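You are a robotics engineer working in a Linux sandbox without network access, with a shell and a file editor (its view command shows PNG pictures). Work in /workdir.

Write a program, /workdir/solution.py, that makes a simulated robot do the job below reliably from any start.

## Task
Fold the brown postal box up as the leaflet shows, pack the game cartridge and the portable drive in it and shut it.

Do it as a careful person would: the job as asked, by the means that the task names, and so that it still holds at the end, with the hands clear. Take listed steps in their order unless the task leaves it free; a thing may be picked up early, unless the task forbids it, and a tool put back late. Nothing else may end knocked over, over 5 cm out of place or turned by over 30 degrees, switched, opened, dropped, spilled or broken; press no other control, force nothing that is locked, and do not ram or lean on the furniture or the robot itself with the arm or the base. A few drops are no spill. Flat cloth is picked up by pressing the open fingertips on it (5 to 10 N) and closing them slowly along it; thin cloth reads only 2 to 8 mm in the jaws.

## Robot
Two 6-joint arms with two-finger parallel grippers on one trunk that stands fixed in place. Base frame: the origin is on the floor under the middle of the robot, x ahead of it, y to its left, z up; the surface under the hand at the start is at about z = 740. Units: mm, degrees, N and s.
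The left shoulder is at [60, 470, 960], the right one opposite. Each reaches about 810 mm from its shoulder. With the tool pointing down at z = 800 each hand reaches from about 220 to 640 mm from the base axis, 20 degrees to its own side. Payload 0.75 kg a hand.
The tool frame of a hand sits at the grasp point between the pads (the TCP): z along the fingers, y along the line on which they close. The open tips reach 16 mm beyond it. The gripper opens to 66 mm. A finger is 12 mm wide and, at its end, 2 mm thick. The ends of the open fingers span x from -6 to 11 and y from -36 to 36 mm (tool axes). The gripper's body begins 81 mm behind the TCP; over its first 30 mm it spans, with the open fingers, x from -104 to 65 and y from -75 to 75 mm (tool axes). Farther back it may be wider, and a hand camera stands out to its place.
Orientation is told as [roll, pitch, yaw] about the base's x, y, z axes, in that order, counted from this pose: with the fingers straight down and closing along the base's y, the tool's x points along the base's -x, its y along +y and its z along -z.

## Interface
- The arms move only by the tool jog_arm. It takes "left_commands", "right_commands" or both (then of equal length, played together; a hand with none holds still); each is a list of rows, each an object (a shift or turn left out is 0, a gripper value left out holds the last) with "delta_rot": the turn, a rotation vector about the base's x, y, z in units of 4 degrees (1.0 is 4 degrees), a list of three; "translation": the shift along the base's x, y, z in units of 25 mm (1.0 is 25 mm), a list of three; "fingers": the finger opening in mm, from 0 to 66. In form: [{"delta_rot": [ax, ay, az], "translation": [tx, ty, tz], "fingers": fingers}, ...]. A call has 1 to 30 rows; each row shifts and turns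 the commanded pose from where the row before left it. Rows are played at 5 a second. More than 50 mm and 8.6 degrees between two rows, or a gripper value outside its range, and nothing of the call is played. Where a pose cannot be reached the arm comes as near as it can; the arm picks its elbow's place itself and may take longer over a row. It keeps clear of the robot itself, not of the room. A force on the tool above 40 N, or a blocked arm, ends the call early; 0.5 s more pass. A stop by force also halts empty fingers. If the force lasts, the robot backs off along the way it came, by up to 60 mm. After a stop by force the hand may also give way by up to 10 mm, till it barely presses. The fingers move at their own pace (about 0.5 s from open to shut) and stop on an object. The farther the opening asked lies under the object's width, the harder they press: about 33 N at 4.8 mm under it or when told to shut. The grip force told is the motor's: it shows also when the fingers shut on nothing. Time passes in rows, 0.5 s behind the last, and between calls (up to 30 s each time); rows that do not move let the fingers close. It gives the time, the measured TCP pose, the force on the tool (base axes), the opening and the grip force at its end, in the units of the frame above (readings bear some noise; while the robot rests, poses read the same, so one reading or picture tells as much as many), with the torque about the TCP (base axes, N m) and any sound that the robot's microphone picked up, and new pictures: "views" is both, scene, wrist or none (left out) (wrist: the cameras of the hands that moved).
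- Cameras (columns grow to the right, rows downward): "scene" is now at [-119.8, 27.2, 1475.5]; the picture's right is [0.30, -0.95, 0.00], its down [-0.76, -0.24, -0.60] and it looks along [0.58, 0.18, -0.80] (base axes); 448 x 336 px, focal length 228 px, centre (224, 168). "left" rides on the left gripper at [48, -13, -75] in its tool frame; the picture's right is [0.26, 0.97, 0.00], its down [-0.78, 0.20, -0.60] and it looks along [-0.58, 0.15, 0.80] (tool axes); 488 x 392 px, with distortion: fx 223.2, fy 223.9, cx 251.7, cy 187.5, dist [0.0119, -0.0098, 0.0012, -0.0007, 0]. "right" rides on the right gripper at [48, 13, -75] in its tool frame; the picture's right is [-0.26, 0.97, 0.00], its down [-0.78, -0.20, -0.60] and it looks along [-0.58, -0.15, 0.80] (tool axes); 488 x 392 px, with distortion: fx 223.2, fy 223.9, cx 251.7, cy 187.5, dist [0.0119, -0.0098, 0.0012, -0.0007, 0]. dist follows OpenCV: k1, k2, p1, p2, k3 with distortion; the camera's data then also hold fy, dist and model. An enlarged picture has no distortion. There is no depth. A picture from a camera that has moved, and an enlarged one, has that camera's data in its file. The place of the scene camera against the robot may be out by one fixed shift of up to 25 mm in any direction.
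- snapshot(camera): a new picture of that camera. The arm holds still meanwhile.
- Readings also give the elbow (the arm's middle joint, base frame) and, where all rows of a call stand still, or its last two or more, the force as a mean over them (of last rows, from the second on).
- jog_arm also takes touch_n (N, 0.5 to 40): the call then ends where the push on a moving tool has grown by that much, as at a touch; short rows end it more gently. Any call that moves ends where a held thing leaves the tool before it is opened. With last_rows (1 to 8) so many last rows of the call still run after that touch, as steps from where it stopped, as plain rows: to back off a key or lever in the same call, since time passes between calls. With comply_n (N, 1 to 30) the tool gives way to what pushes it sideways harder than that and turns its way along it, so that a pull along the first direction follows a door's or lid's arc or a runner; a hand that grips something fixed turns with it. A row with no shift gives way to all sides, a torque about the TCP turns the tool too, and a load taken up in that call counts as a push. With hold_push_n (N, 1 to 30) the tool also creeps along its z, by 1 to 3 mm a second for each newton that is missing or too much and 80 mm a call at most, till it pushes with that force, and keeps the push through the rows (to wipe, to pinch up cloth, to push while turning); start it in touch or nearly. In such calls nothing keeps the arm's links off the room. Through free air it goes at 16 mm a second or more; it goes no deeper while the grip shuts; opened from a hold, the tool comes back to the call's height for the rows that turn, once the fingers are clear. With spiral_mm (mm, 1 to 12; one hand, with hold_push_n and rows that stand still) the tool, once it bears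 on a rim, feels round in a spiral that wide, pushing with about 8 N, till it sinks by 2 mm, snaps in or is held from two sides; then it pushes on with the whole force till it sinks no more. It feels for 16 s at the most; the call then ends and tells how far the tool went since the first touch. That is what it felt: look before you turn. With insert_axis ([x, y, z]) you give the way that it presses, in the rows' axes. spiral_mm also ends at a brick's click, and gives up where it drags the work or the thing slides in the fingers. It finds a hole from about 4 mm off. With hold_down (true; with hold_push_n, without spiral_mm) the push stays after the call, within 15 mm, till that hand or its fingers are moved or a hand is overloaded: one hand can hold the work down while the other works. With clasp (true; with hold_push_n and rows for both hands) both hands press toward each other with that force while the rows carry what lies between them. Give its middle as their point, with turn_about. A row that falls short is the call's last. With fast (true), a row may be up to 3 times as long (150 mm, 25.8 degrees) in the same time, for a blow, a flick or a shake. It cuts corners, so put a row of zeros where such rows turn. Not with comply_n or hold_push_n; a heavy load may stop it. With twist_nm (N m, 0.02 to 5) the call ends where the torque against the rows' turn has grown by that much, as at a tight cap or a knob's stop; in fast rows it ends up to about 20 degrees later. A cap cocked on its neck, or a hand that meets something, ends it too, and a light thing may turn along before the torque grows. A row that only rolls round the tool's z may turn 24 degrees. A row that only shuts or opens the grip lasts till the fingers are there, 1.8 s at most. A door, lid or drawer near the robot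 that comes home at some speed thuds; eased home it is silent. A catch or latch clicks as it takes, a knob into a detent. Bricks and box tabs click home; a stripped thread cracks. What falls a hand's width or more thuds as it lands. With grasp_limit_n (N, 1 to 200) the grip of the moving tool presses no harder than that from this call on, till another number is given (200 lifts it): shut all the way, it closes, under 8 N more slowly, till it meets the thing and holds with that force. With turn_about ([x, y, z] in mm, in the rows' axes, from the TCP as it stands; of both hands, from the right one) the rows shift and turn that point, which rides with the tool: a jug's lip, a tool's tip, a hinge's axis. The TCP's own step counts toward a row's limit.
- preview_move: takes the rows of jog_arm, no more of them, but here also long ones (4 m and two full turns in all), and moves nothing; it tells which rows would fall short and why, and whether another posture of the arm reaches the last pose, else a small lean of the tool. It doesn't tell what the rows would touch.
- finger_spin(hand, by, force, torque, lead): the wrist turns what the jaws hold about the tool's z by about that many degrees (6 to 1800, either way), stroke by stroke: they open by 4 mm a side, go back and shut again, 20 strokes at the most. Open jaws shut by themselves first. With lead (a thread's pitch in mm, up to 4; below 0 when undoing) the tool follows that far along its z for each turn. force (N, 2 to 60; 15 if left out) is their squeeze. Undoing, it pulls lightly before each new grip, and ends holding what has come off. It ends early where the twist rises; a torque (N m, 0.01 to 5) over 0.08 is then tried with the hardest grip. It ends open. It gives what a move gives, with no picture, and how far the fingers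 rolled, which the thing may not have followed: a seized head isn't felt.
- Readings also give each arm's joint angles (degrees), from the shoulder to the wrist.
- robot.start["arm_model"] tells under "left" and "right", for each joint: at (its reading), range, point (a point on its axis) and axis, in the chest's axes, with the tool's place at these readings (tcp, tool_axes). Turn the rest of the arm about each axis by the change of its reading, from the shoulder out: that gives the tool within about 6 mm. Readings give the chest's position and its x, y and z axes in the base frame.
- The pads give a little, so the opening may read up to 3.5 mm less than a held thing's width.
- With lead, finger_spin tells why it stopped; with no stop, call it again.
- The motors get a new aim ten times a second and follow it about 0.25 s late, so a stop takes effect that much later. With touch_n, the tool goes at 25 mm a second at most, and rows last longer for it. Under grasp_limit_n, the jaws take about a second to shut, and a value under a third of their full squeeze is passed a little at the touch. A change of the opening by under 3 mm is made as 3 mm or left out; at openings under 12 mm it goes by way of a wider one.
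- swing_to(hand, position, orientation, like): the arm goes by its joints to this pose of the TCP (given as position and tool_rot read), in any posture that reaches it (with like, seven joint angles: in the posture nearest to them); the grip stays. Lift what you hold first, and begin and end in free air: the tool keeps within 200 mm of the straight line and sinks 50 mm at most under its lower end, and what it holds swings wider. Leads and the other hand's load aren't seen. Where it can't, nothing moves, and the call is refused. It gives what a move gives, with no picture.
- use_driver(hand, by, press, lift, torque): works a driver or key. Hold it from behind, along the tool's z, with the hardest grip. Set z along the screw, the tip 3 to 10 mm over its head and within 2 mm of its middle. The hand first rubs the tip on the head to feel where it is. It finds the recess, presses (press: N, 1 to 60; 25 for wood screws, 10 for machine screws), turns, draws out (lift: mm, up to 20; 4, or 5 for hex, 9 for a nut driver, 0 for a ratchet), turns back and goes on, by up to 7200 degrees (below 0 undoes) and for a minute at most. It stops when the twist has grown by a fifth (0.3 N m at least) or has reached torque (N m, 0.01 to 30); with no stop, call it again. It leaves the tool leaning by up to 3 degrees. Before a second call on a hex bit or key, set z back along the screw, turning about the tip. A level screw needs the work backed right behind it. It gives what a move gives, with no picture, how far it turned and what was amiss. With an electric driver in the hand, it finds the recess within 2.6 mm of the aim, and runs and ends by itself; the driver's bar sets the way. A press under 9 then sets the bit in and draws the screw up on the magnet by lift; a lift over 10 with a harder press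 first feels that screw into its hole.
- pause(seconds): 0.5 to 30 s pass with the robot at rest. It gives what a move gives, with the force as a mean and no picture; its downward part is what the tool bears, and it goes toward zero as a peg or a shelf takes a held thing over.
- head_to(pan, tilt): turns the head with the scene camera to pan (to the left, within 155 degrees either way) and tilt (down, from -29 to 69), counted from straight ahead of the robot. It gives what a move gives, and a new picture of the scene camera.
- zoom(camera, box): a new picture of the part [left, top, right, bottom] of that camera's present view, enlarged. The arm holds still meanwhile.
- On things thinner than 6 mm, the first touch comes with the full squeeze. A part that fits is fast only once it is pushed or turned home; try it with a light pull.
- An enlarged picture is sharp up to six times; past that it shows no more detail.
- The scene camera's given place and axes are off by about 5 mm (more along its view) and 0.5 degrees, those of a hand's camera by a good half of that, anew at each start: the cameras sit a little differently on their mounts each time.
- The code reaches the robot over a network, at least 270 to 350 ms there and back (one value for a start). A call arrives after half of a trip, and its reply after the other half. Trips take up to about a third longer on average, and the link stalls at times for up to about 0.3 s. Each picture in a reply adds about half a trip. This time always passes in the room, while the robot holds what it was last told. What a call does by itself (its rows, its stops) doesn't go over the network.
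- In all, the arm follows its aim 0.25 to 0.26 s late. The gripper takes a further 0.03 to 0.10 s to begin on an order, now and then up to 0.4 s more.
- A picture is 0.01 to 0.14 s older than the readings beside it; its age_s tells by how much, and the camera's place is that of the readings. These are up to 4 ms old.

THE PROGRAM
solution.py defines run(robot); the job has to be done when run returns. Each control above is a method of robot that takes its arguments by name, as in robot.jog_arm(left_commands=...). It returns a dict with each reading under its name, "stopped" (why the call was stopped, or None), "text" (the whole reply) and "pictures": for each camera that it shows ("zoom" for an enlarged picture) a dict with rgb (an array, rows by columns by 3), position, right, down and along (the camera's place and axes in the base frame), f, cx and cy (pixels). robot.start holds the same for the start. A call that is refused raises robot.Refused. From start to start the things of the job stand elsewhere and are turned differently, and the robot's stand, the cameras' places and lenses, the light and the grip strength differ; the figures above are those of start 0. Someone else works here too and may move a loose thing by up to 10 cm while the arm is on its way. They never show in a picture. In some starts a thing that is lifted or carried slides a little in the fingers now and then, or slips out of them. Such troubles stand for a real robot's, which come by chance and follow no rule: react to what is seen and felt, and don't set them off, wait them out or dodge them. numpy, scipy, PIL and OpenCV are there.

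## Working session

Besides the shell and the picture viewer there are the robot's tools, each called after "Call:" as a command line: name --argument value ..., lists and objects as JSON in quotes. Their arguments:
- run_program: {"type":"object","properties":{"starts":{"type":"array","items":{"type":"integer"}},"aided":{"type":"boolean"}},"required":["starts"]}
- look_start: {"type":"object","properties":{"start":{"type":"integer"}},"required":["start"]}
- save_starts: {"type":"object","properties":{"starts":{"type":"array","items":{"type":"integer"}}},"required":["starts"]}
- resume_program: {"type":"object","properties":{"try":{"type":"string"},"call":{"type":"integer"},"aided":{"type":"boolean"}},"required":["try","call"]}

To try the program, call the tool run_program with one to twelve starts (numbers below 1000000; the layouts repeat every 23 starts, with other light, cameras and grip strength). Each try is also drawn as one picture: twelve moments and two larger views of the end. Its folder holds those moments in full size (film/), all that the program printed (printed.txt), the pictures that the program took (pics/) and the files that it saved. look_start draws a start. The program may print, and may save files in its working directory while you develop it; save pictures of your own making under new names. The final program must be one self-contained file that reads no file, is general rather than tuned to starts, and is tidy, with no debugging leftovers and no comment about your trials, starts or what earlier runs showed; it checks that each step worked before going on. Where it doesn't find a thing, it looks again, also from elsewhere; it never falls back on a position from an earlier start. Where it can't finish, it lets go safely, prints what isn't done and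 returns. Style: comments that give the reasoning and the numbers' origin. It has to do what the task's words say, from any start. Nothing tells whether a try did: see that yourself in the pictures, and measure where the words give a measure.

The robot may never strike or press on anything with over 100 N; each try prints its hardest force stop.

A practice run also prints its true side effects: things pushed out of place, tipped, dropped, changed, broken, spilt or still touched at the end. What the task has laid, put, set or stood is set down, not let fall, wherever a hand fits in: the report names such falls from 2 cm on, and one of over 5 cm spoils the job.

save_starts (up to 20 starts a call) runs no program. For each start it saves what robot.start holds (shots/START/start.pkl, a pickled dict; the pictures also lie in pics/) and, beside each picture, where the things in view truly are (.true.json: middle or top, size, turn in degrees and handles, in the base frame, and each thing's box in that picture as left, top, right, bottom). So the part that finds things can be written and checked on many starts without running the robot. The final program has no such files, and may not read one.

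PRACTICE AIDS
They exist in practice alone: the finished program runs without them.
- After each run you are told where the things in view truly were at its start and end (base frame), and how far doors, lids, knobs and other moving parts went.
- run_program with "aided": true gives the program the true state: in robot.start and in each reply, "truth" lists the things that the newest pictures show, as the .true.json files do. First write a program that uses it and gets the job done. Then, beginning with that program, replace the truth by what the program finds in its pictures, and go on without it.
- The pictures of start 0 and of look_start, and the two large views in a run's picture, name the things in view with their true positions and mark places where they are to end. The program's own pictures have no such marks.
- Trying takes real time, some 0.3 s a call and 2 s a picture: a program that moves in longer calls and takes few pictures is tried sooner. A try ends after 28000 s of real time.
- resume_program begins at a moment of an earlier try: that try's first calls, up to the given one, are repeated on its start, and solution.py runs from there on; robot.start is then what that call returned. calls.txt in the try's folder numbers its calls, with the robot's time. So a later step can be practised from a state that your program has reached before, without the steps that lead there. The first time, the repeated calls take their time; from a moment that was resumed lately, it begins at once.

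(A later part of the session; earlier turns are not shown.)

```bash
        way = RIGHT_PARK - arm.robot.start['right_position']
        count = int(norm(way) / 35) + 1
        arm.call('jog_arm', right_commands=[{'translation': (way / count / 25).tolist()}] * count)
        for pan, tilt in ((22, 53), (10, 50), (35, 50), (22, 60)):
            self.head = arm.call('head_to', pan=pan, tilt=tilt)['pictures']['scene']
            view = self.scene()
            blank = find_blank(view)
            if blank and self.calibrate(locate(view, blank, 2, 1, {}, MIDDLE)[0]):
                return
        raise Failed('no flat box is to be seen')

    def calibrate(self, box):
        """The hand lies some degrees off its readings: find the joints' offsets from views of the blank."""
        arm, sightings = self.arm, []
        near = np.r_[0.7 * (box.p[:2] - [403, 299]), 0]
        for p, angles in (((400, 300, 900), (0, 0, 0)), ((360, 330, 860), (0, 0, -90)),
                          ((330, 300, 820), (0, 25, 80)), ((480, 300, 820), (20, -15, 80))):
            arm.swing(Pose(near + p, Rotation.from_euler('xyz', angles, degrees=True).as_matrix() @ DOWN), 66)
            view = arm.view()
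            if not sightings:
                box = locate(copy.copy(view), box, 30, 5, {}, MIDDLE, 300)[0]
            spread = np.r_[np.zeros(3 + len(NAMES)), np.repeat((4, 2) if sightings else (12, 4), 3)]
            doubt = refine(view, box, box.p, spread, 0 * spread, (30, 20, 14, 9, 6, 4, 3))[2]
            if agreement(view, box) < GOOD_FIT:
                return False
            seen = Pose(view.anchor, view.R @ arm.mount[1].T)
            sightings.append((arm.q, seen, np.hypot(doubt[-6:], np.repeat([0.4, 0.15], 3))))
            arm.fit_offsets(sightings)
        # A level shift and a turn at the waist cannot be told from an error in the box's place.
        turn = rotv(-UP * arm.offset[0])
        box.p, box.R = SHOULDER + turn @ (box.p - arm.shift * [1, 1, 0] - SHOULDER), turn @ box.R
        arm.offset[0], arm.shift[:2], self.box = 0, 0, box
        return True

    # ---- moving things on the table
    def slide(self, way, force):
        """Press the fingertips on something at the first pose and take it along to the last."""
        arm = self.arm
        foot = lambda pose: pose.p + pose.R @ TIP
        pressed = lambda pose, share, pull=0: pushing(pose, force * share * (pull - UP), foot(pose))
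        arm.line(shifted(way[0], UP * 5), 8)
        arm.follow([pressed(way[0], share) for share in (0, 0.5, 1, 1)])
        self.feel_height(arm.tip(), foot(way[0])[2])
        pulls = [0.4 * (b.p - a.p) / max(norm(b.p - a.p), 4) for a, b in zip(way, way[1:])]  # card's friction
        arm.follow([pressed(way[0], 1)] + [pressed(pose, 1, pull) for pose, pull in zip(way[1:], pulls)]
                   + [pressed(way[-1], 1)] + [shifted(way[-1], UP * z) for z in (2, 8, 20, 45, 70)])

    def slide_blank(self, goal):
        """Slide the flat blank by an ear: only that small panel then rubs on the table, so it turns, too."""
        def way(box, option):
            point, turn = option
            boxes = [box.toward(goal, share) for share in np.linspace(0, 1, 2 * box.steps_to(goal))]
            return [press_pose(b.at('base', point), b.yaw + turn) for b in boxes]

        option = self.arm.easiest([((x, y, 1), turn) for x, y in SLIDE_POINTS for turn in (0, 180)],
                                  lambda option: way(self.box, option)[::4])
        self.approach(lambda box: shifted(way(box, option)[0], UP * 50), SLIDE_OPENING)
        self.slide(way(self.box, option), 8)
        self.look(self.box.toward(goal, 1), 12, 12, about=option[0])

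    def drag(self, goal):
        """Take the box to a place by a raised side."""
        def near():
            return norm(self.box.p - goal.p) < 22 and abs(wrap(self.box.yaw - goal.yaw)) < 9

        def worth(name, flip, share):
            way = [side_pose(self.box.toward(goal, t), name, flip, 27) for t in np.linspace(0, share, 7)]
            return min(self.arm.ease(way), 10) + 5 * share

        def pull(_):
            name, flip, share = max(((name, flip, share) for name in ('side-', 'side+') if self.box[name] > 65
                                     for flip in (1, -1) for share in (1, 0.6, 0.3)), key=lambda o: worth(*o))
            self.approach(lambda box: side_pose(box, name, flip, 75), 36, {name: 2})
            box, end = self.box, self.box.toward(goal, share)
            for z in (52, 27):
                self.arm.line(side_pose(box, name, flip, z), 9)
            self.pinch(side_pose(box, name, flip, 27), 3, 25)
            way = [box.toward(goal, t) for t in np.linspace(0, share, box.steps_to(end))]
            self.arm.follow([side_pose(b, name, flip, 31) for b in way] + [side_pose(end, name, flip, z) for z in (29, 27)])
            self.arm.follow([side_pose(end, name, flip, z) for z in (27, 27, 27, 40, 58, 75)], 36, True, FULL_GRIP)
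            self.look(end, 5, 1.5, {name: 2})

        self.achieve('move the box', near, pull, 4, must=False)

    # ---- panels that lie on the table: sides, wings and flap
    def stance(self, name, u, last_lean, fussy):
        """The way to hold the hand across a crease, and its margin; `fussy` is the cost of tilting it."""
        def margin(crease):
            leans = zip(np.linspace(-3.5, last_lean, 4), (66, 60, 55, 45))
            return self.arm.ease([crease.pose(u, FLOOR, *lean) for lean in leans] + [crease.pose(u, 60, 0, 66)])

        options = [Crease(self.box, name, flip, tilt) for flip in (1, -1) for tilt in (0, -12, 12, -22, 22)]
        return max(((crease, margin(crease)) for crease in options),
                   key=lambda option: min(option[1], 12) - abs(option[0].tilt) * fussy - 50 * (option[1] < 0))

    def prise_score(self, name):
        """How well the arm is placed to prise a panel up: an upright hand that does not point outward."""
        crease, ease = self.stance(name, -6, 45, 0.6)
        facing = np.degrees(np.arccos(crease.out @ unit((crease.origin - SHOULDER) * [1, 1, 0])))
        return min(ease, 12) - 0.6 * abs(crease.tilt) - max(60 - facing, 0) - 0.1 * max(facing - 146, 0)

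    def touch_down(self, crease, u, lean, opening, share):
        """Set the inner finger on the card inside a crease. Gives the u where it stands."""
        arm = self.arm
        arm.line(crease.pose(u, 9, lean, opening), 6)
        arm.follow([crease.pose(u, z, lean, opening, press, 0, share)
                    for z, press in ((5, 0), (FLOOR, 0), (FLOOR, 3), (FLOOR, 6), (FLOOR, 6))])
        self.feel_height(arm.tip(crease.flip * (2 * share - 1)), TABLE + 2.8 - 2.6 * share)
        return crease.local(arm.tip(-crease.flip))[0]

    def let_go(self, crease, u, lean, height):
        """Open with the inner finger still down, so that the panel springs back gently, then rise."""
        gaps = np.linspace(self.arm.opening, 66, int((66 - self.arm.opening) / 7) + 3)[1:]
        rise = [crease.pose(u, 4 + height * t, lean * (1 - t * t), 66) for t in np.linspace(0.1, 1, 10)]
        self.arm.follow([crease.pose(u, FLOOR, lean, gap, 6) for gap in gaps] + rise, [*gaps] + [66] * 10,
                        limit=FULL_GRIP)

    def prise(self, name, attempt):
        """Start a fold: one finger holds the card down inside the crease, the other takes the panel's
        free edge by friction, and the hand rolls over the first. The squeeze is kept to about a
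        third of the full one, since more makes the edge slip."""
        arm, u, last = self.arm, -6, 45
        press, squeeze = ((19, 13), (18, 11), (20, 15), (17, 12))[attempt % 4]
        flat = self.box[name] < 4
        crease, ease = self.stance(name, u, last, 1 if flat else 0.25)
        if flat and crease.tilt:  # a tilted finger barely catches the edge: rather roll less far
            other, other_ease = self.stance(name, u, 30, 1)
            if abs(other.tilt) < abs(crease.tilt):
                crease, ease, last = other, other_ease, 30
        if ease < 0:
            raise Halted('out of reach')
        level = -np.degrees(3.4 / (crease.length - u))  # the outer finger stands on the table
        high, gap = 30 + crease.edge[1], crease.length - u + 6
        self.approach(lambda box: crease.of(box).pose(u, high, level, gap), gap)
        crease = crease.of(self.box)
        arm.line(crease.pose(u, 17, level, gap), 5)
        self.touch_down(crease, u, level, gap, 0.5)
        arm.follow([crease.pose(u, FLOOR, level, gap, force, 0, 0.5) for force in (press / 2, press - 2)])
        u = crease.local(arm.tip(-crease.flip))[0]
        arm.follow([crease.pose(u, FLOOR, level, crease.edge[0] - u, press - 2, 1, 0.5)] * 4, 0, limit=6.5)
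        u, gap = min(crease.local(arm.tip(-crease.flip))[0], -3), arm.opening
        leans = np.r_[level, level + (30 - level) * np.linspace(0, 1, 7) ** 1.3, np.arange(37.5, last + 1, 7.5)]
        shares = np.r_[0.5, 0.25, 0 * leans[2:]]
        press -= 0.15 * arm.friction_force(crease.pose(u, FLOOR, 14, gap), crease.pose(u, FLOOR, 15, gap))[2]
        arm.follow([crease.pose(u, FLOOR, lean, gap - max(lean, 0) / 10, press, 1.5, share)
                    for lean, share in zip(leans, shares)], 0, limit=squeeze)
        held = arm.squeeze > 3 and arm.opening > crease.length - 14
        if held:
            arm.pause(3)
        self.let_go(crease, u, last, high + 10)
        rest = max(0.64 * last - 8 if held else 2, self.box[name])  # as the card was seen to spring back
        self.look(self.box.folded({name: rest}), 12, 6, {name: 3})

    def fold_over(self, name):
        """Fold a started panel on: the outer finger gets under it, the hand rolls by 45 degrees and,
        once the panel is steep enough to slide on the finger, closing lays it over to about 150."""
        arm = self.arm
        stand = lambda crease: max(crease.edge[0] + 3 - 66, -crease.room)
        crease, ease = self.stance(name, stand(Crease(self.box, name)), 45, 0.25)
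        if ease < 0:
            raise Halted('out of reach')
        hover = lambda crease: crease.pose(stand(crease), crease.edge[1] + 12, 0, 66)
        if (apart(arm.pose, hover(crease)) > [45, 8]).any():
            self.approach(lambda box: hover(crease.of(box)), 66, {name: 2})
            crease = crease.of(self.box)
        arm.line(hover(crease), 8, 66)
        u = self.touch_down(crease, stand(crease), 0, 66, 0)
        # The panel's slant between the fingers, and the opening that keeps the outer one against it.
        leans = np.linspace(0, 45, 11)
        slants = np.degrees(np.arcsin(np.minimum((crease.edge[1] - 2 - u * sind(leans)) / crease.length, 1)))
        slants = np.minimum(slants, max(slants[0], 58))
        gaps = np.minimum(crease.length * cosd(slants) + HALF_T * sind(slants) - u * cosd(leans)
                          - 0.0875 * crease.edge[1] - 2 * leans / 45, 64)
        arm.follow([crease.pose(u, FLOOR, 0, gaps[0], 12)] * 3, gaps[0] - 5, limit=5)
        arm.follow([crease.pose(u, FLOOR, lean, gap, 12, 1) for lean, gap in zip(leans[1:], gaps[1:])], gaps[1:] - 3)
        laid = slants[-1] > 49 and name != 'flap'  # the flap stays half folded, for the lid's grip
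        gaps = np.linspace(min(arm.opening, gaps[-1] + 2), 8, 8)
        for part, squeeze in ((gaps[1:3], 7), (gaps[3:], 12)):
            if laid:
                arm.follow([crease.pose(u, FLOOR, 45, max(gap, 10), 12, 1) for gap in part], part, limit=squeeze)
                laid = arm.opening < part[-1] + 9
        arm.pause(8 if laid else 1)
        self.let_go(crease, u, 45, 55)
        # The ears of a side that is laid over meet the base and are bent outward.
        ears = [ear for ear in EARS if laid and PANELS[ear][0] == name]
        self.look(self.box.folded({name: 87 if laid else 47, **dict.fromkeys(ears, -12)}), 9, 2,
                  {name: 7, **dict.fromkeys(ears, 9)})

    def raise_panel(self, name, rest, place):
        def act(attempt):
            if attempt and self.prise_score(name) < -3 and self.box[name] < 15:
                place()
            if self.box[name] < 15:
                self.prise(name, attempt)
            else:
                self.fold_over(name)

        self.achieve('fold the ' + name[:4], lambda: self.box[name] > rest, act, 9, [name])

    def fold_sides(self):
        def best():
            return max(('side-', 'side+'), key=self.prise_score)

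        def place():
            self.achieve('slide the blank', lambda: self.prise_score(best()) > 3,
                         lambda _: self.slide_blank(FOR_FIRST_SIDE), 3, must=False)

        place()
        first = best()
        second = 'side+' if first == 'side-' else 'side-'
        self.raise_panel(first, 78, place)
        goal = FOR_SECOND_SIDE if second == 'side+' else FOR_FIRST_SIDE
        if self.prise_score(second) < 9:
            self.drag(goal)
        self.raise_panel(second, 78, lambda: self.drag(goal))

    def fold_wings_and_flap(self):
        self.drag(OFF_THE_WALL)
        self.drag(FOR_WINGS)
        for name in ('wing-', 'wing+'):
            self.raise_panel(name, 80, lambda: self.drag(FOR_WINGS))
        self.drag(FOR_FLAP)
        self.raise_panel('flap', 40, lambda: self.drag(FOR_FLAP))

    # ---- ears and front wall
    def fold_ear(self, name, attempt):
        """Turn an ear in by its upper edge. The hand pitches the box onto the table and presses it
        down meanwhile, or the light box would turn with the ear."""
        if attempt:
            self.drag(FOR_EARS)
        arm, (sx, sy) = self.arm, ear_signs(name)
        over = 160 if sy > 0 else 150
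        flip = arm.easiest((1, -1), lambda flip: [ear_pose(self.box, name, angle, flip)
                                                  for angle in np.linspace(self.box[name], over, 6)])
        self.approach(lambda box: ear_pose(box, name, box[name], flip, -40), 30, {name: 7})
        box, start = self.box, self.box[name]
        for depth in (-8, 11):
            arm.line(ear_pose(box, name, start, flip, depth), 8)
        self.pinch(ear_pose(box, name, start, flip), 3)
        pitched = box.turned((0, sy * EAR_Y, 0), [5 * sy, 0, 0], -1)

        def pressed(box, angle):
            pose = ear_pose(box, name, angle, flip)
            return pushing(pose, -UP * np.interp(angle, [105, 135], [0, 7]), pose.p)

        self.flex([pressed(pitched, angle) for angle in np.r_[start, np.linspace(start, over, 25)]], 7,
                  [pressed(pitched if angle > 110 else box, angle) for angle in np.linspace(over, 92, 10)[1:]])
        arm.follow([ear_pose(box, name, 92, flip, depth) for depth in (11, 11, 11, 0, -15, -30, -45)], 24, True, FULL_GRIP)
        self.look(box.folded({name: 85}), 3, 20, {name: 22, PANELS[name][0]: 3}, (sx * SIDE_X, sy * EAR_Y, 0))

    def fold_ears(self):
        self.drag(FOR_EARS)
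        for name in EARS:
            self.achieve('fold an ear', lambda: self.box[name] > 72, lambda attempt: self.fold_ear(name, attempt),
                         4, [name])

    def tip_forward(self, _):
        """Crease the front wall by holding a back ear and tipping the box onto that wall."""
        def pose(name, flip, angle, depth=35):
            box = self.box.folded({PANELS[name][0]: 90}).turned((0, -FRONT_Y, 0), [angle, 0, 0], min(angle / 10, 1))
            return ear_pose(box, name, 90, flip, depth, 28)

        self.drag(FOR_EARS)
        arm, over = self.arm, 88
        name, flip = arm.easiest([(name, flip) for name in ('back ear-', 'back ear+') for flip in (1, -1)],
                                 lambda option: [pose(*option, angle) for angle in np.linspace(0, over, 9)])
        self.approach(lambda box: ear_pose(box, name, box[name], flip, -40, 28), 30, {name: 7})
        for depth in (-8, 35):
            grip = ear_pose(self.box, name, self.box[name], flip, depth, 28)
            arm.line(grip, 9)
        self.pinch(grip, 3)
        self.flex([pose(name, flip, angle) for angle in np.linspace(0, over, 28)], 5,
                  [pose(name, flip, angle) for angle in np.r_[np.linspace(over, 4, 20)[1:], 2, 0]])
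        arm.follow([pose(name, flip, 0, depth) for depth in (35, 35, 35, 22, 5, -15, -30, -45)], 26, True, FULL_GRIP)
        self.look(self.box.folded({'front': 43, name: 90, PANELS[name][0]: 89}), 10, 5,
                  {'front': 6, 'side-': 3, 'side+': 3, **dict.fromkeys(EARS, 4)})

    def bend_top(self, _):
        """Hold the inner wall, stand the front wall against the ears and start the crease on top of
        it; then take the box along, to where its lid points at the wall of the room."""
        def way(box):
            out = [box.folded(front=angle) for angle in np.linspace(box['front'], 90, 11)]
            out += [box.folded(front=90, top=angle) for angle in np.linspace(box['top'], 44, 13)[1:]]
            back = [box.folded(front=90 - 40 * t, top=44 - 24 * t) for t in np.linspace(0, 1, 13)[1:]]
            return out, back + [back[-1].toward(FOR_ROLL, t) for t in np.linspace(0, 1, box.steps_to(FOR_ROLL))]

        arm = self.arm
        flip = arm.easiest((1, -1), lambda flip: [rim_pose(box, flip) for box in sum(way(self.box), [])[::3]])
        self.approach(lambda box: rim_pose(box, flip, 80), 34, {'front': 3}, 880)
        for short in (55, 2):
            arm.line(rim_pose(self.box, flip, short), 9)
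        self.pinch(rim_pose(self.box, flip), 3)
        out, back = way(self.box)
        self.flex([rim_pose(box, flip) for box in out], 3, [rim_pose(box, flip) for box in back])
        arm.follow([rim_pose(back[-1], flip, short) for short in (2, 2, 2, 15, 35, 55, 70, 80)], 34, True, FULL_GRIP)
        self.look(back[-1], 4, 1, {'front': 6, 'top': 6})

    def raise_front(self):
        self.achieve('raise the front wall', lambda: self.box['front'] > 33, self.tip_forward, 3, ['front', *EARS])
        self.achieve('bend the top of the front wall', lambda: self.box['front'] + self.box['top'] > 58,
                     self.bend_top, 3, ['front', 'top'])

    def reach_rim(self, crease, gap):
        """Bring the inner finger up to the outside of the raised front, just under its free edge."""
        u, z = crease.local(self.box.at('inner', (0, -INNER_Y, -HALF_T)))
        self.arm.travel(crease.pose(u + 14, z + 12, 0, gap), gap, 860)
        self.arm.line(crease.pose(u + 14, min(z - 6, 80), 0, gap), 9)
        return u + 9, min(z - 6, 80)

    def push_to_wall(self, flip, gap):
        """Slide the box back until its flap meets the wall of the room, which then keeps it from
        sliding away from the fingers. The card is the spring: this takes about 2 N."""
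        for _ in range(3):
            crease, was = Crease(self.box, 'front', flip), self.box
            u, z = self.reach_rim(crease, gap)
            self.arm.follow([crease.pose(u - by, z + min(by / 8, 5), 0, gap)
                             for by in np.r_[np.linspace(0, 70, 15), 60, 50, 40, 30]], free=True)
            for back, height in ((25, 110), (70, 135)):
                self.arm.line(crease.pose(u - back, height, 0, gap), 18)
            expected = was.folded()
            expected.p -= crease.out * 40
            self.look(expected, 15, 2, {'front': 6, 'top': 4})
            if norm(self.box.p - was.p) < 54:
                return
        raise Failed('nothing stops the box')

    def roll(self, _):
        """Roll the top and the inner wall over the ears, and bring the tabs to their slots."""
        arm, gap, high = self.arm, 44, 86
        if abs(self.box.yaw - FOR_ROLL.yaw) > 9:
            self.drag(FOR_ROLL)
        flip = arm.easiest((1, -1), lambda flip: [Crease(self.box, 'front', flip).pose(u, z, 0, gap) for u, z in
                                                  ((70, 110), (50, high), (-80, high), (-60, 15), (0, 15))])
        self.push_to_wall(flip, gap)
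        crease = Crease(self.box, 'front', flip)

        def arc(u, z, radius, angle):
            """A point on the outer face of a panel that turns about (u, z), from upright inward."""
            return u - radius * sind(angle) + HALF_T * cosd(angle), z + radius * cosd(angle) + HALF_T * sind(angle)

        def lean_on(u, z, angle, force):
            pose = crease.pose(u + TIP_THICKNESS * np.clip((90 - angle) / 20, 0, 1), z, 0, gap)
            return pushing(pose, -force * (crease.out * cosd(angle) + UP * sind(angle)), crease.at(u, z))

        # The back of the inner finger stands the wall up and lays the rest level about its top edge.
        u, z = self.reach_rim(crease, gap)
        arm.follow([lean_on(x, min(z + (u - x) / 6, high), 0, 1) for x in np.arange(u, 4, -6)])
        way = [lean_on(*arc(0, 49.6, 38, angle), angle, min(2 + angle / 7.5, 6)) for angle in np.linspace(6, 96, 16)]
        arm.follow(way[:8])
        arm.follow(way[8:])
        # Its tip then turns the inner wall down about the top's far edge; the outer finger backs the wall.
        way, gaps = [], []
        for angle in np.linspace(102, 130, 8):
            u, z = arc(-7, 49, 34, angle)
            gaps.append(min(gap, 1 - u + np.interp(angle, [102, 120], [3, 0])))
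            way.append(pushing(crease.pose(u, z, 0, gaps[-1]), -UP * 7 * sind(angle), crease.at(u, z)))
        arm.follow(way, gaps)
        # Both fingers go down astride the wall and close, which folds the inner wall against the ears.
        gap = arm.opening
        arm.follow([crease.pose(3 - gap, z - 2 + t * (7 - z), 5 * t, gap, press)
                    for t, press in zip(np.linspace(0, 1, 7), (7, 7, 7, 7, 6, 5, 3))])
        gaps = np.r_[np.linspace(gap, 8, 10)[1:], 8, 8]
        arm.follow([crease.pose(2 - x, 5, 5, x, 2) for x in gaps], np.r_[gaps[:-2] - 2, 0, 0], limit=FULL_GRIP)
        self.seat_tabs(crease, 2)

    def seat_tabs(self, crease, tries):
        """Pinch the double wall lightly and pull it down, until both tabs have clicked into their slots."""
        arm = self.arm
        astride = lambda z, gap, press=0: crease.pose(-3.3 - gap / 2, z, 0, gap, press, 0, 0.5)
        for attempt in range(tries):
            if attempt and arm.clicks:
                break
            arm.follow([astride(z, 22) for z in (8, 10, 15, 17)], 22, limit=FULL_GRIP)
            arm.follow([astride(17, 10)] * 6, 0, limit=9)
            for squeeze in (9, 12, 8):
                arm.follow([astride(9, 10, press) for press in (4, 8, 10, 10, 10, 10, 10, 10)], 0, limit=squeeze)
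                if arm.clicks > 1:
                    break
        # The inner finger leaves sideways first, so that it cannot lift the inner wall out again.
        z = crease.local(arm.tip())[1]
        way = [(-16, z, 20), (-24, z + 3, 30), (-34, z + 8, 44), (-44, z + 14, 60), (-47, z + 24, 66),
               (-47, z + 40, 66), (-44, 75, 66), (-40, 90, 66)]
        arm.follow([crease.pose(u, z, 0, gap) for u, z, gap in way], [gap for _, _, gap in way], True, FULL_GRIP)
        self.look(self.box.folded({'front': 90, 'top': 82, 'inner': 97, 'side-': 89, 'side+': 89}), 3, 1,
                  {'front': 4, 'top': 4, 'inner': 4, 'side-': 3, 'side+': 3})

    def press_top(self):
        """Press the top of the double wall level, which drives the tabs fully home."""
        def pose(box, flip, z, press=0):
            crease = Crease(box, 'front')
            point = crease.at(-4.5, z)
            return pushing(tips_at(point, tool_axes(-UP, crease.along * flip)), -UP * press, point)

        arm = self.arm
        flip = arm.easiest((1, -1), lambda flip: [pose(self.box, flip, z) for z in (90, 45)])
        self.approach(lambda box: pose(box, flip, 85), 60, {'front': 2})
        arm.line(pose(self.box, flip, 60), 9)
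        arm.follow([pose(self.box, flip, z) for z in (56, 53)] + [pose(self.box, flip, 52, 10)] * 4)
        arm.follow([pose(self.box, flip, 52, 20)] * 4)
        arm.follow([pose(self.box, flip, 52, press) for press in (15, 5)]
                   + [pose(self.box, flip, z) for z in (55, 62, 75, 90)])
        self.look(self.box.folded(top=87, inner=92), 2, 0.7, {'front': 3, 'top': 3, 'inner': 3})

    def lock_front(self):
        def rolled():
            return self.box['front'] > 78 and self.box['top'] + self.box['inner'] > 155

        def lock(attempt):
            if attempt:
                flip = self.arm.easiest((1, -1), lambda flip: [Crease(self.box, 'front', flip).pose(-18, 16, 0, 30)])
                self.approach(lambda box: Crease(box, 'front', flip).pose(-18.3, 75, 0, 30), 30)
                self.arm.line(Crease(self.box, 'front', flip).pose(-18.3, 16, 0, 30), 9)
                self.seat_tabs(Crease(self.box, 'front', flip), 1)
            self.press_top()
            pressed.append(self.arm.clicks)

        self.arm.clicks, pressed, creases = 0, [0], ['front', 'top', 'inner']
        self.achieve('roll the front wall over', rolled, self.roll, 3, creases)
        self.achieve('lock the tabs', lambda: pressed[-1] > 1, lock, 3, creases, must=False)
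        if not (self.arm.clicks and rolled()):
            raise Failed('the tabs did not click home')

    # ---- back wall, contents and lid
    def tip_back(self, _):
        """Crease the back wall by holding the front wall and tipping the box onto its back."""
        def pose(flip, angle):
            return front_pose(self.box.turned((0, FRONT_Y, 0), [-angle, 0, 0], min(angle / 5, 1.5)), flip, 18)

        self.drag(FOR_LID)
        arm, over = self.arm, 94
        flip = arm.easiest((1, -1), lambda flip: [pose(flip, angle) for angle in np.linspace(0, over, 8)])
        self.approach(lambda box: front_pose(box, flip, 90), 40)
        for z in (58, 18):
            arm.line(front_pose(self.box, flip, z), 9)
        self.pinch(pose(flip, 0), 10)
        self.flex([pose(flip, angle) for angle in np.linspace(0, over, 25)[1:]], 7,
                  [pose(flip, angle) for angle in np.r_[np.linspace(over, 4, 20)[1:], 2, 0]])
        arm.follow([front_pose(self.box, flip, z) for z in (18, 18, 18, 30, 50, 70, 90)], 40, True, FULL_GRIP)
        self.look(self.box.folded({'back': 42, 'back ear-': 90, 'back ear+': 90}), 4, 1, {'back': 8, 'lid': 3})

    def raise_back(self):
        self.achieve('raise the back wall', lambda: self.box['back'] > 30, self.tip_back, 3, ['back', 'lid'])

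    def spot(self, item):
        """Where an item lies, as seen from the head or else by the hand camera from several places."""
        place = find_item(self.scene(), item, np.array([420, 150]), 330, 2)
        for point in (self.box.p[:2], (330, 80), (520, 100), (420, -30), (570, 280), (280, 330)):
            if place is None:
                self.arm.travel(overlook(np.array(point), 930), 66, 900)
                place = find_item(self.arm.view(), item, np.array(point), 200, 1.5)
        if place is None:
            raise Failed(f'the {item.name} is not to be seen')
        return place

    def item_grip(self, place):
        """The margin of the better grip on an item, and the hand's turn against the item for it."""
        return max((self.arm.ease([item_pose(place, turn, z) for z in (CARRY_HEIGHT, TABLE + 5)]), turn)
                   for turn in (0, 180))

    def slide_item(self, place):
        """Slide an item that lies too far off, or too near the stand, to where it can be gripped."""
        way = [np.r_[place[:2], TABLE + ITEM_HEIGHT]]
        while len(way) < 4 or self.item_grip(np.r_[way[-1][:2], place[2]])[0] < 12 and len(way) < 25:
            way.append(way[-1] + np.r_[8 * unit(FOR_ITEMS - place[:2]), 0])
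        options = [(heading, tilt) for tilt in (0, 15, -15, 35, -35) for heading in range(0, 360, 30)]
        eases = [self.arm.ease([press_pose(point, *option) for point in (way[0] + UP * 40, way[0], way[-1])])
                 for option in options]
        best = np.argmax([min(ease, 10) - abs(tilt) / 10 for ease, (_, tilt) in zip(eases, options)])
        self.arm.travel(press_pose(way[0] + UP * 40, *options[best]), 26, 880)
        self.slide([press_pose(point, *options[best]) for point in way], 7)
        return np.r_[way[-1][:2], place[2]]

    def set_down(self, place, turn, z):
        """Lower the held item until it lies on what is under it, then let go and rise."""
        arm = self.arm
        for height, step in ((CARRY_HEIGHT - 10, 8), (z + 12, 8), (z, 4)):
            try:
                arm.line(item_pose(place, turn, height), step)
            except Halted:
                if height > z:
                    raise
        arm.follow([item_pose(place, turn, z + rise) for rise in (0, 0, 0, 8, 25, 45, CARRY_HEIGHT - z)],
                   self.held.width + 6, True, FULL_GRIP)
        self.held = None

    def carry(self, item, place, turn):
        """Take an item to the free half of the box. Gives where it should now lie."""
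        arm = self.arm
        holds = lambda: abs(arm.opening - item.width) < 4
        for z in (TABLE + 28, TABLE + 5):
            arm.line(item_pose(place, turn, z), 10)
        arm.follow([item_pose(place, turn, TABLE + 5)] * 5, 0, True, FULL_GRIP)
        low = arm.tip()[2]
        if holds():
            arm.line(item_pose(place, turn, CARRY_HEIGHT), 15)
        if not holds():
            raise Halted(f'the {item.name} is not in the fingers')
        # Side by side and along y, the two items leave 7 mm for each finger.
        side = np.sign(-(self.packed[0] - self.box.p[:2]) @ self.box.R[:2, 0]) if self.packed else -1
        target = lambda: np.r_[self.box.at('base', (33 * side, 3, 0))[:2], self.box.yaw + 90]
        self.held = item
        try:
            for _ in range(3):
                over = item_pose(target(), self.item_grip(target())[1], CARRY_HEIGHT + 5)
                arm.swing(over)
                self.look(self.box, 3, 1)
                if norm(arm.tip()[:2] - target()[:2]) < 15:
                    break
            if not holds():
                raise Halted(f'the {item.name} slipped out')
            # It may have slid along the fingers on the way.
            seen = find_item(arm.view(), item, arm.tip(), 40, 1, arm.tip()[2] - low + TABLE + ITEM_HEIGHT)
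            along = self.box.R[:2, 1]
            slid = 0 if seen is None else (seen[:2] - arm.tip()[:2]) @ along
            self.set_down(target() - np.r_[along * slid, 0], self.item_grip(target())[1], low + 2.5)
        except (Halted, Failed):
            if holds():
                arm.line(shifted(arm.pose, UP * max(CARRY_HEIGHT - arm.tip()[2], 0)), 12)
                arm.swing(item_pose(place, turn, CARRY_HEIGHT))
                self.set_down(place, turn, low)
            self.held = None
            raise
        return target()

    def lies_inside(self, item, place):
        corners = np.array([(x * item.length, y * item.width, 0) for x in (-0.5, 0.5) for y in (-0.5, 0.5)])
        x, y, _ = ((corners @ rotv(UP * place[2]).T + np.r_[place[:2] - self.box.p[:2], 0]) @ self.box.R).T
        alone = all(norm(place[:2] - other) > 48 for other in self.packed)
        return abs(x).max() < SIDE_X + 2 and y.min() > 4 - FRONT_Y and y.max() < FRONT_Y and alone

    def pack_item(self, item, place):
        arm = self.arm
        for _ in range(12):
            ease, turn = self.item_grip(place)
            try:
                arm.travel(item_pose(place, turn, CARRY_HEIGHT) if ease > 0 else overlook(place, 880), 66)
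                place = find_item(arm.view(), item, place, 130, 1)
                if place is None:
                    place = self.spot(item)
                    continue
                if self.lies_inside(item, place):
                    self.packed.append(place[:2])
                    return
                ease, turn = self.item_grip(place)
                if ease < 3:
                    place = self.slide_item(place)
                elif (apart(arm.pose, item_pose(place, turn, CARRY_HEIGHT)) < [30, 15]).all():
                    place = self.carry(item, place, turn)
            except Halted as trouble:
                print(f'Could not pack the {item.name}: {str(trouble)[:120]}')
                self.back_off()
                self.search({})
                place = self.spot(item)
        raise Failed(f'could not pack the {item.name}')

    def pack(self):
        places = {item: self.spot(item) for item in (CARTRIDGE, DRIVE)}
        for item in sorted(places, key=lambda item: -self.item_grip(places[item])[0]):
            self.pack_item(item, places[item])

    def close_lid(self, _):
        """The flap has to be folded past square while it goes in behind the front wall. So the fingers
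        lift the lid from behind, close over the ridge between lid and flap, and carry both forward."""
        arm, over, (far, near) = self.arm, 112, LID_REACH

        def lifting(box, flip):
            back, lid, flap = box['back'], box['lid'], box['flap']
            pose, gap = lid_pose(box.folded(back=80, lid=7, flap=80), flip, 28)
            knots = [(back, lid, flap, 15), (max(58, back + 3), lid + 2, flap + 10, 35),
                     (80, 7, 80, np.degrees(np.arcsin(flip * pose.R[2, 1])))]
            return [lid_pose(box.folded(back=b, lid=l, flap=f), flip, 28, lean, gap, by_flap=True)
                    for b, l, f, lean in between(knots, 18)]

        def behind(box, flip, back, rise):
            return shifted(lifting(box, flip)[0][0], box.R[:, 1] * back + UP * rise)

        def play(way, under, rows):
            for k in range(0, len(way), rows):
                arm.follow([pose for pose, _ in way[k:k + rows]], [gap - under for _, gap in way[k:k + rows]])

        self.drag_for_lid()
        flip = arm.easiest((1, -1), lambda flip: [pose for pose, _ in lifting(self.box, flip)[::6]]
                           + [lid_pose(lid_at(self.box, total, over), flip, 28)[0] for total in (138, 165)])
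        self.approach(lambda box: behind(box, flip, 20, 35), 43, {'back': 2, 'lid': 2, 'flap': 3}, 930)
        box = self.box
        arm.line(behind(box, flip, 10, 0), 10)
        play(lifting(box, flip), 0, 6)
        knots = [(80, 7, 80, 28), (85, 9, 100, far), (89, 14, over, far)]
        play([lid_pose(box.folded(back=b, lid=l, flap=f), flip, reach) for b, l, f, reach in between(knots, 13)[1:]], 1, 4)
        # The ridge creeps out of the fingers on the way, so they close further before the flap enters.
        play([lid_pose(lid_at(box, total, over), flip, np.interp(total, [140, 150], [far, near]))
              for total in np.r_[np.linspace(104, 150, 21)[1:], np.linspace(150, 165, 10)[1:]]], 1, 10)
        # The flap's edge is now inside: the front finger opens clear of the wall as the other presses on.
        gap, lean = lid_pose(lid_at(box, 165, over), flip, near)[1], 15 - over / 2
        way = [lid_pose(lid_at(box, total, 90), flip, near,
                        np.interp(total, [165, 167, 174, 180], [lean, 0.7 * lean, -4, 0]),
                        np.interp(total, [165, 168, 174], [gap, gap + 5, 52]), np.interp(total, [165, 170, 180], [1, 3, 4]))
               for total in np.r_[np.linspace(165, 180, 13)[1:], 180, 180, 180]]
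        play(way, 0, 3)
        arm.pause(10)
        arm.follow([shifted(way[-1][0], UP * z) for z in (0, 3, 10, 25, 45, 70, 100)])
        self.box = lid_at(box, 180, 90)
        self.search({'back': 6, 'lid': 12})

    def drag_for_lid(self):
        if norm(self.box.p - FOR_LID.p) > 45:
            self.drag(FOR_LID)

    def shut(self):
        self.achieve('shut the lid', lambda: self.box['back'] + self.box['lid'] > 170, self.close_lid, 1, ['back', 'lid'])


def run(robot):
    job = Job(robot)
    steps = [('find the box', job.get_ready), ('fold up the sides', job.fold_sides),
             ('turn in the ears', job.fold_ears), ('raise the front wall', job.raise_front),
             ('roll it over and lock its tabs', job.lock_front), ('fold the wings and the flap', job.fold_wings_and_flap),
             ('raise the back wall', job.raise_back), ('pack the cartridge and the drive', job.pack),
             ('shut the lid', job.shut)]
    for k, (what, step) in enumerate(steps):
        try:
            step()
            print('Done:', what)
        except (Failed, Halted) as trouble:
            print(f'Stopped: {trouble}. Not done:', '; '.join(name for name, _ in steps[k:]))
            job.back_off()
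            break
    with contextlib.suppress(Halted):
        job.arm.travel(PARK, 66, 930)
E
python3 - <<'E'
s=open('/workdir/src/a_model.py').read()
s=s.replace('''class Failed(Exception):''','''class Moved(Halted):
    """The box turned out to be elsewhere before anything was touched."""


class Failed(Exception):''')
open('/workdir/src/a_model.py','w').write(s)
s=open('/workdir/src/e_job.py').read()
s=s.replace("LID_REACH = (30, 25.5)\n","LID_REACH = (30, 25.5)\nSLIDE_POINTS, SLIDE_OPENING = [(x, y) for x in (-110, 110) for y in (-89, 88)], 44\n")
open('/workdir/src/e_job.py','w').write(s)
E
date
```

```text
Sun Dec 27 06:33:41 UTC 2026
```

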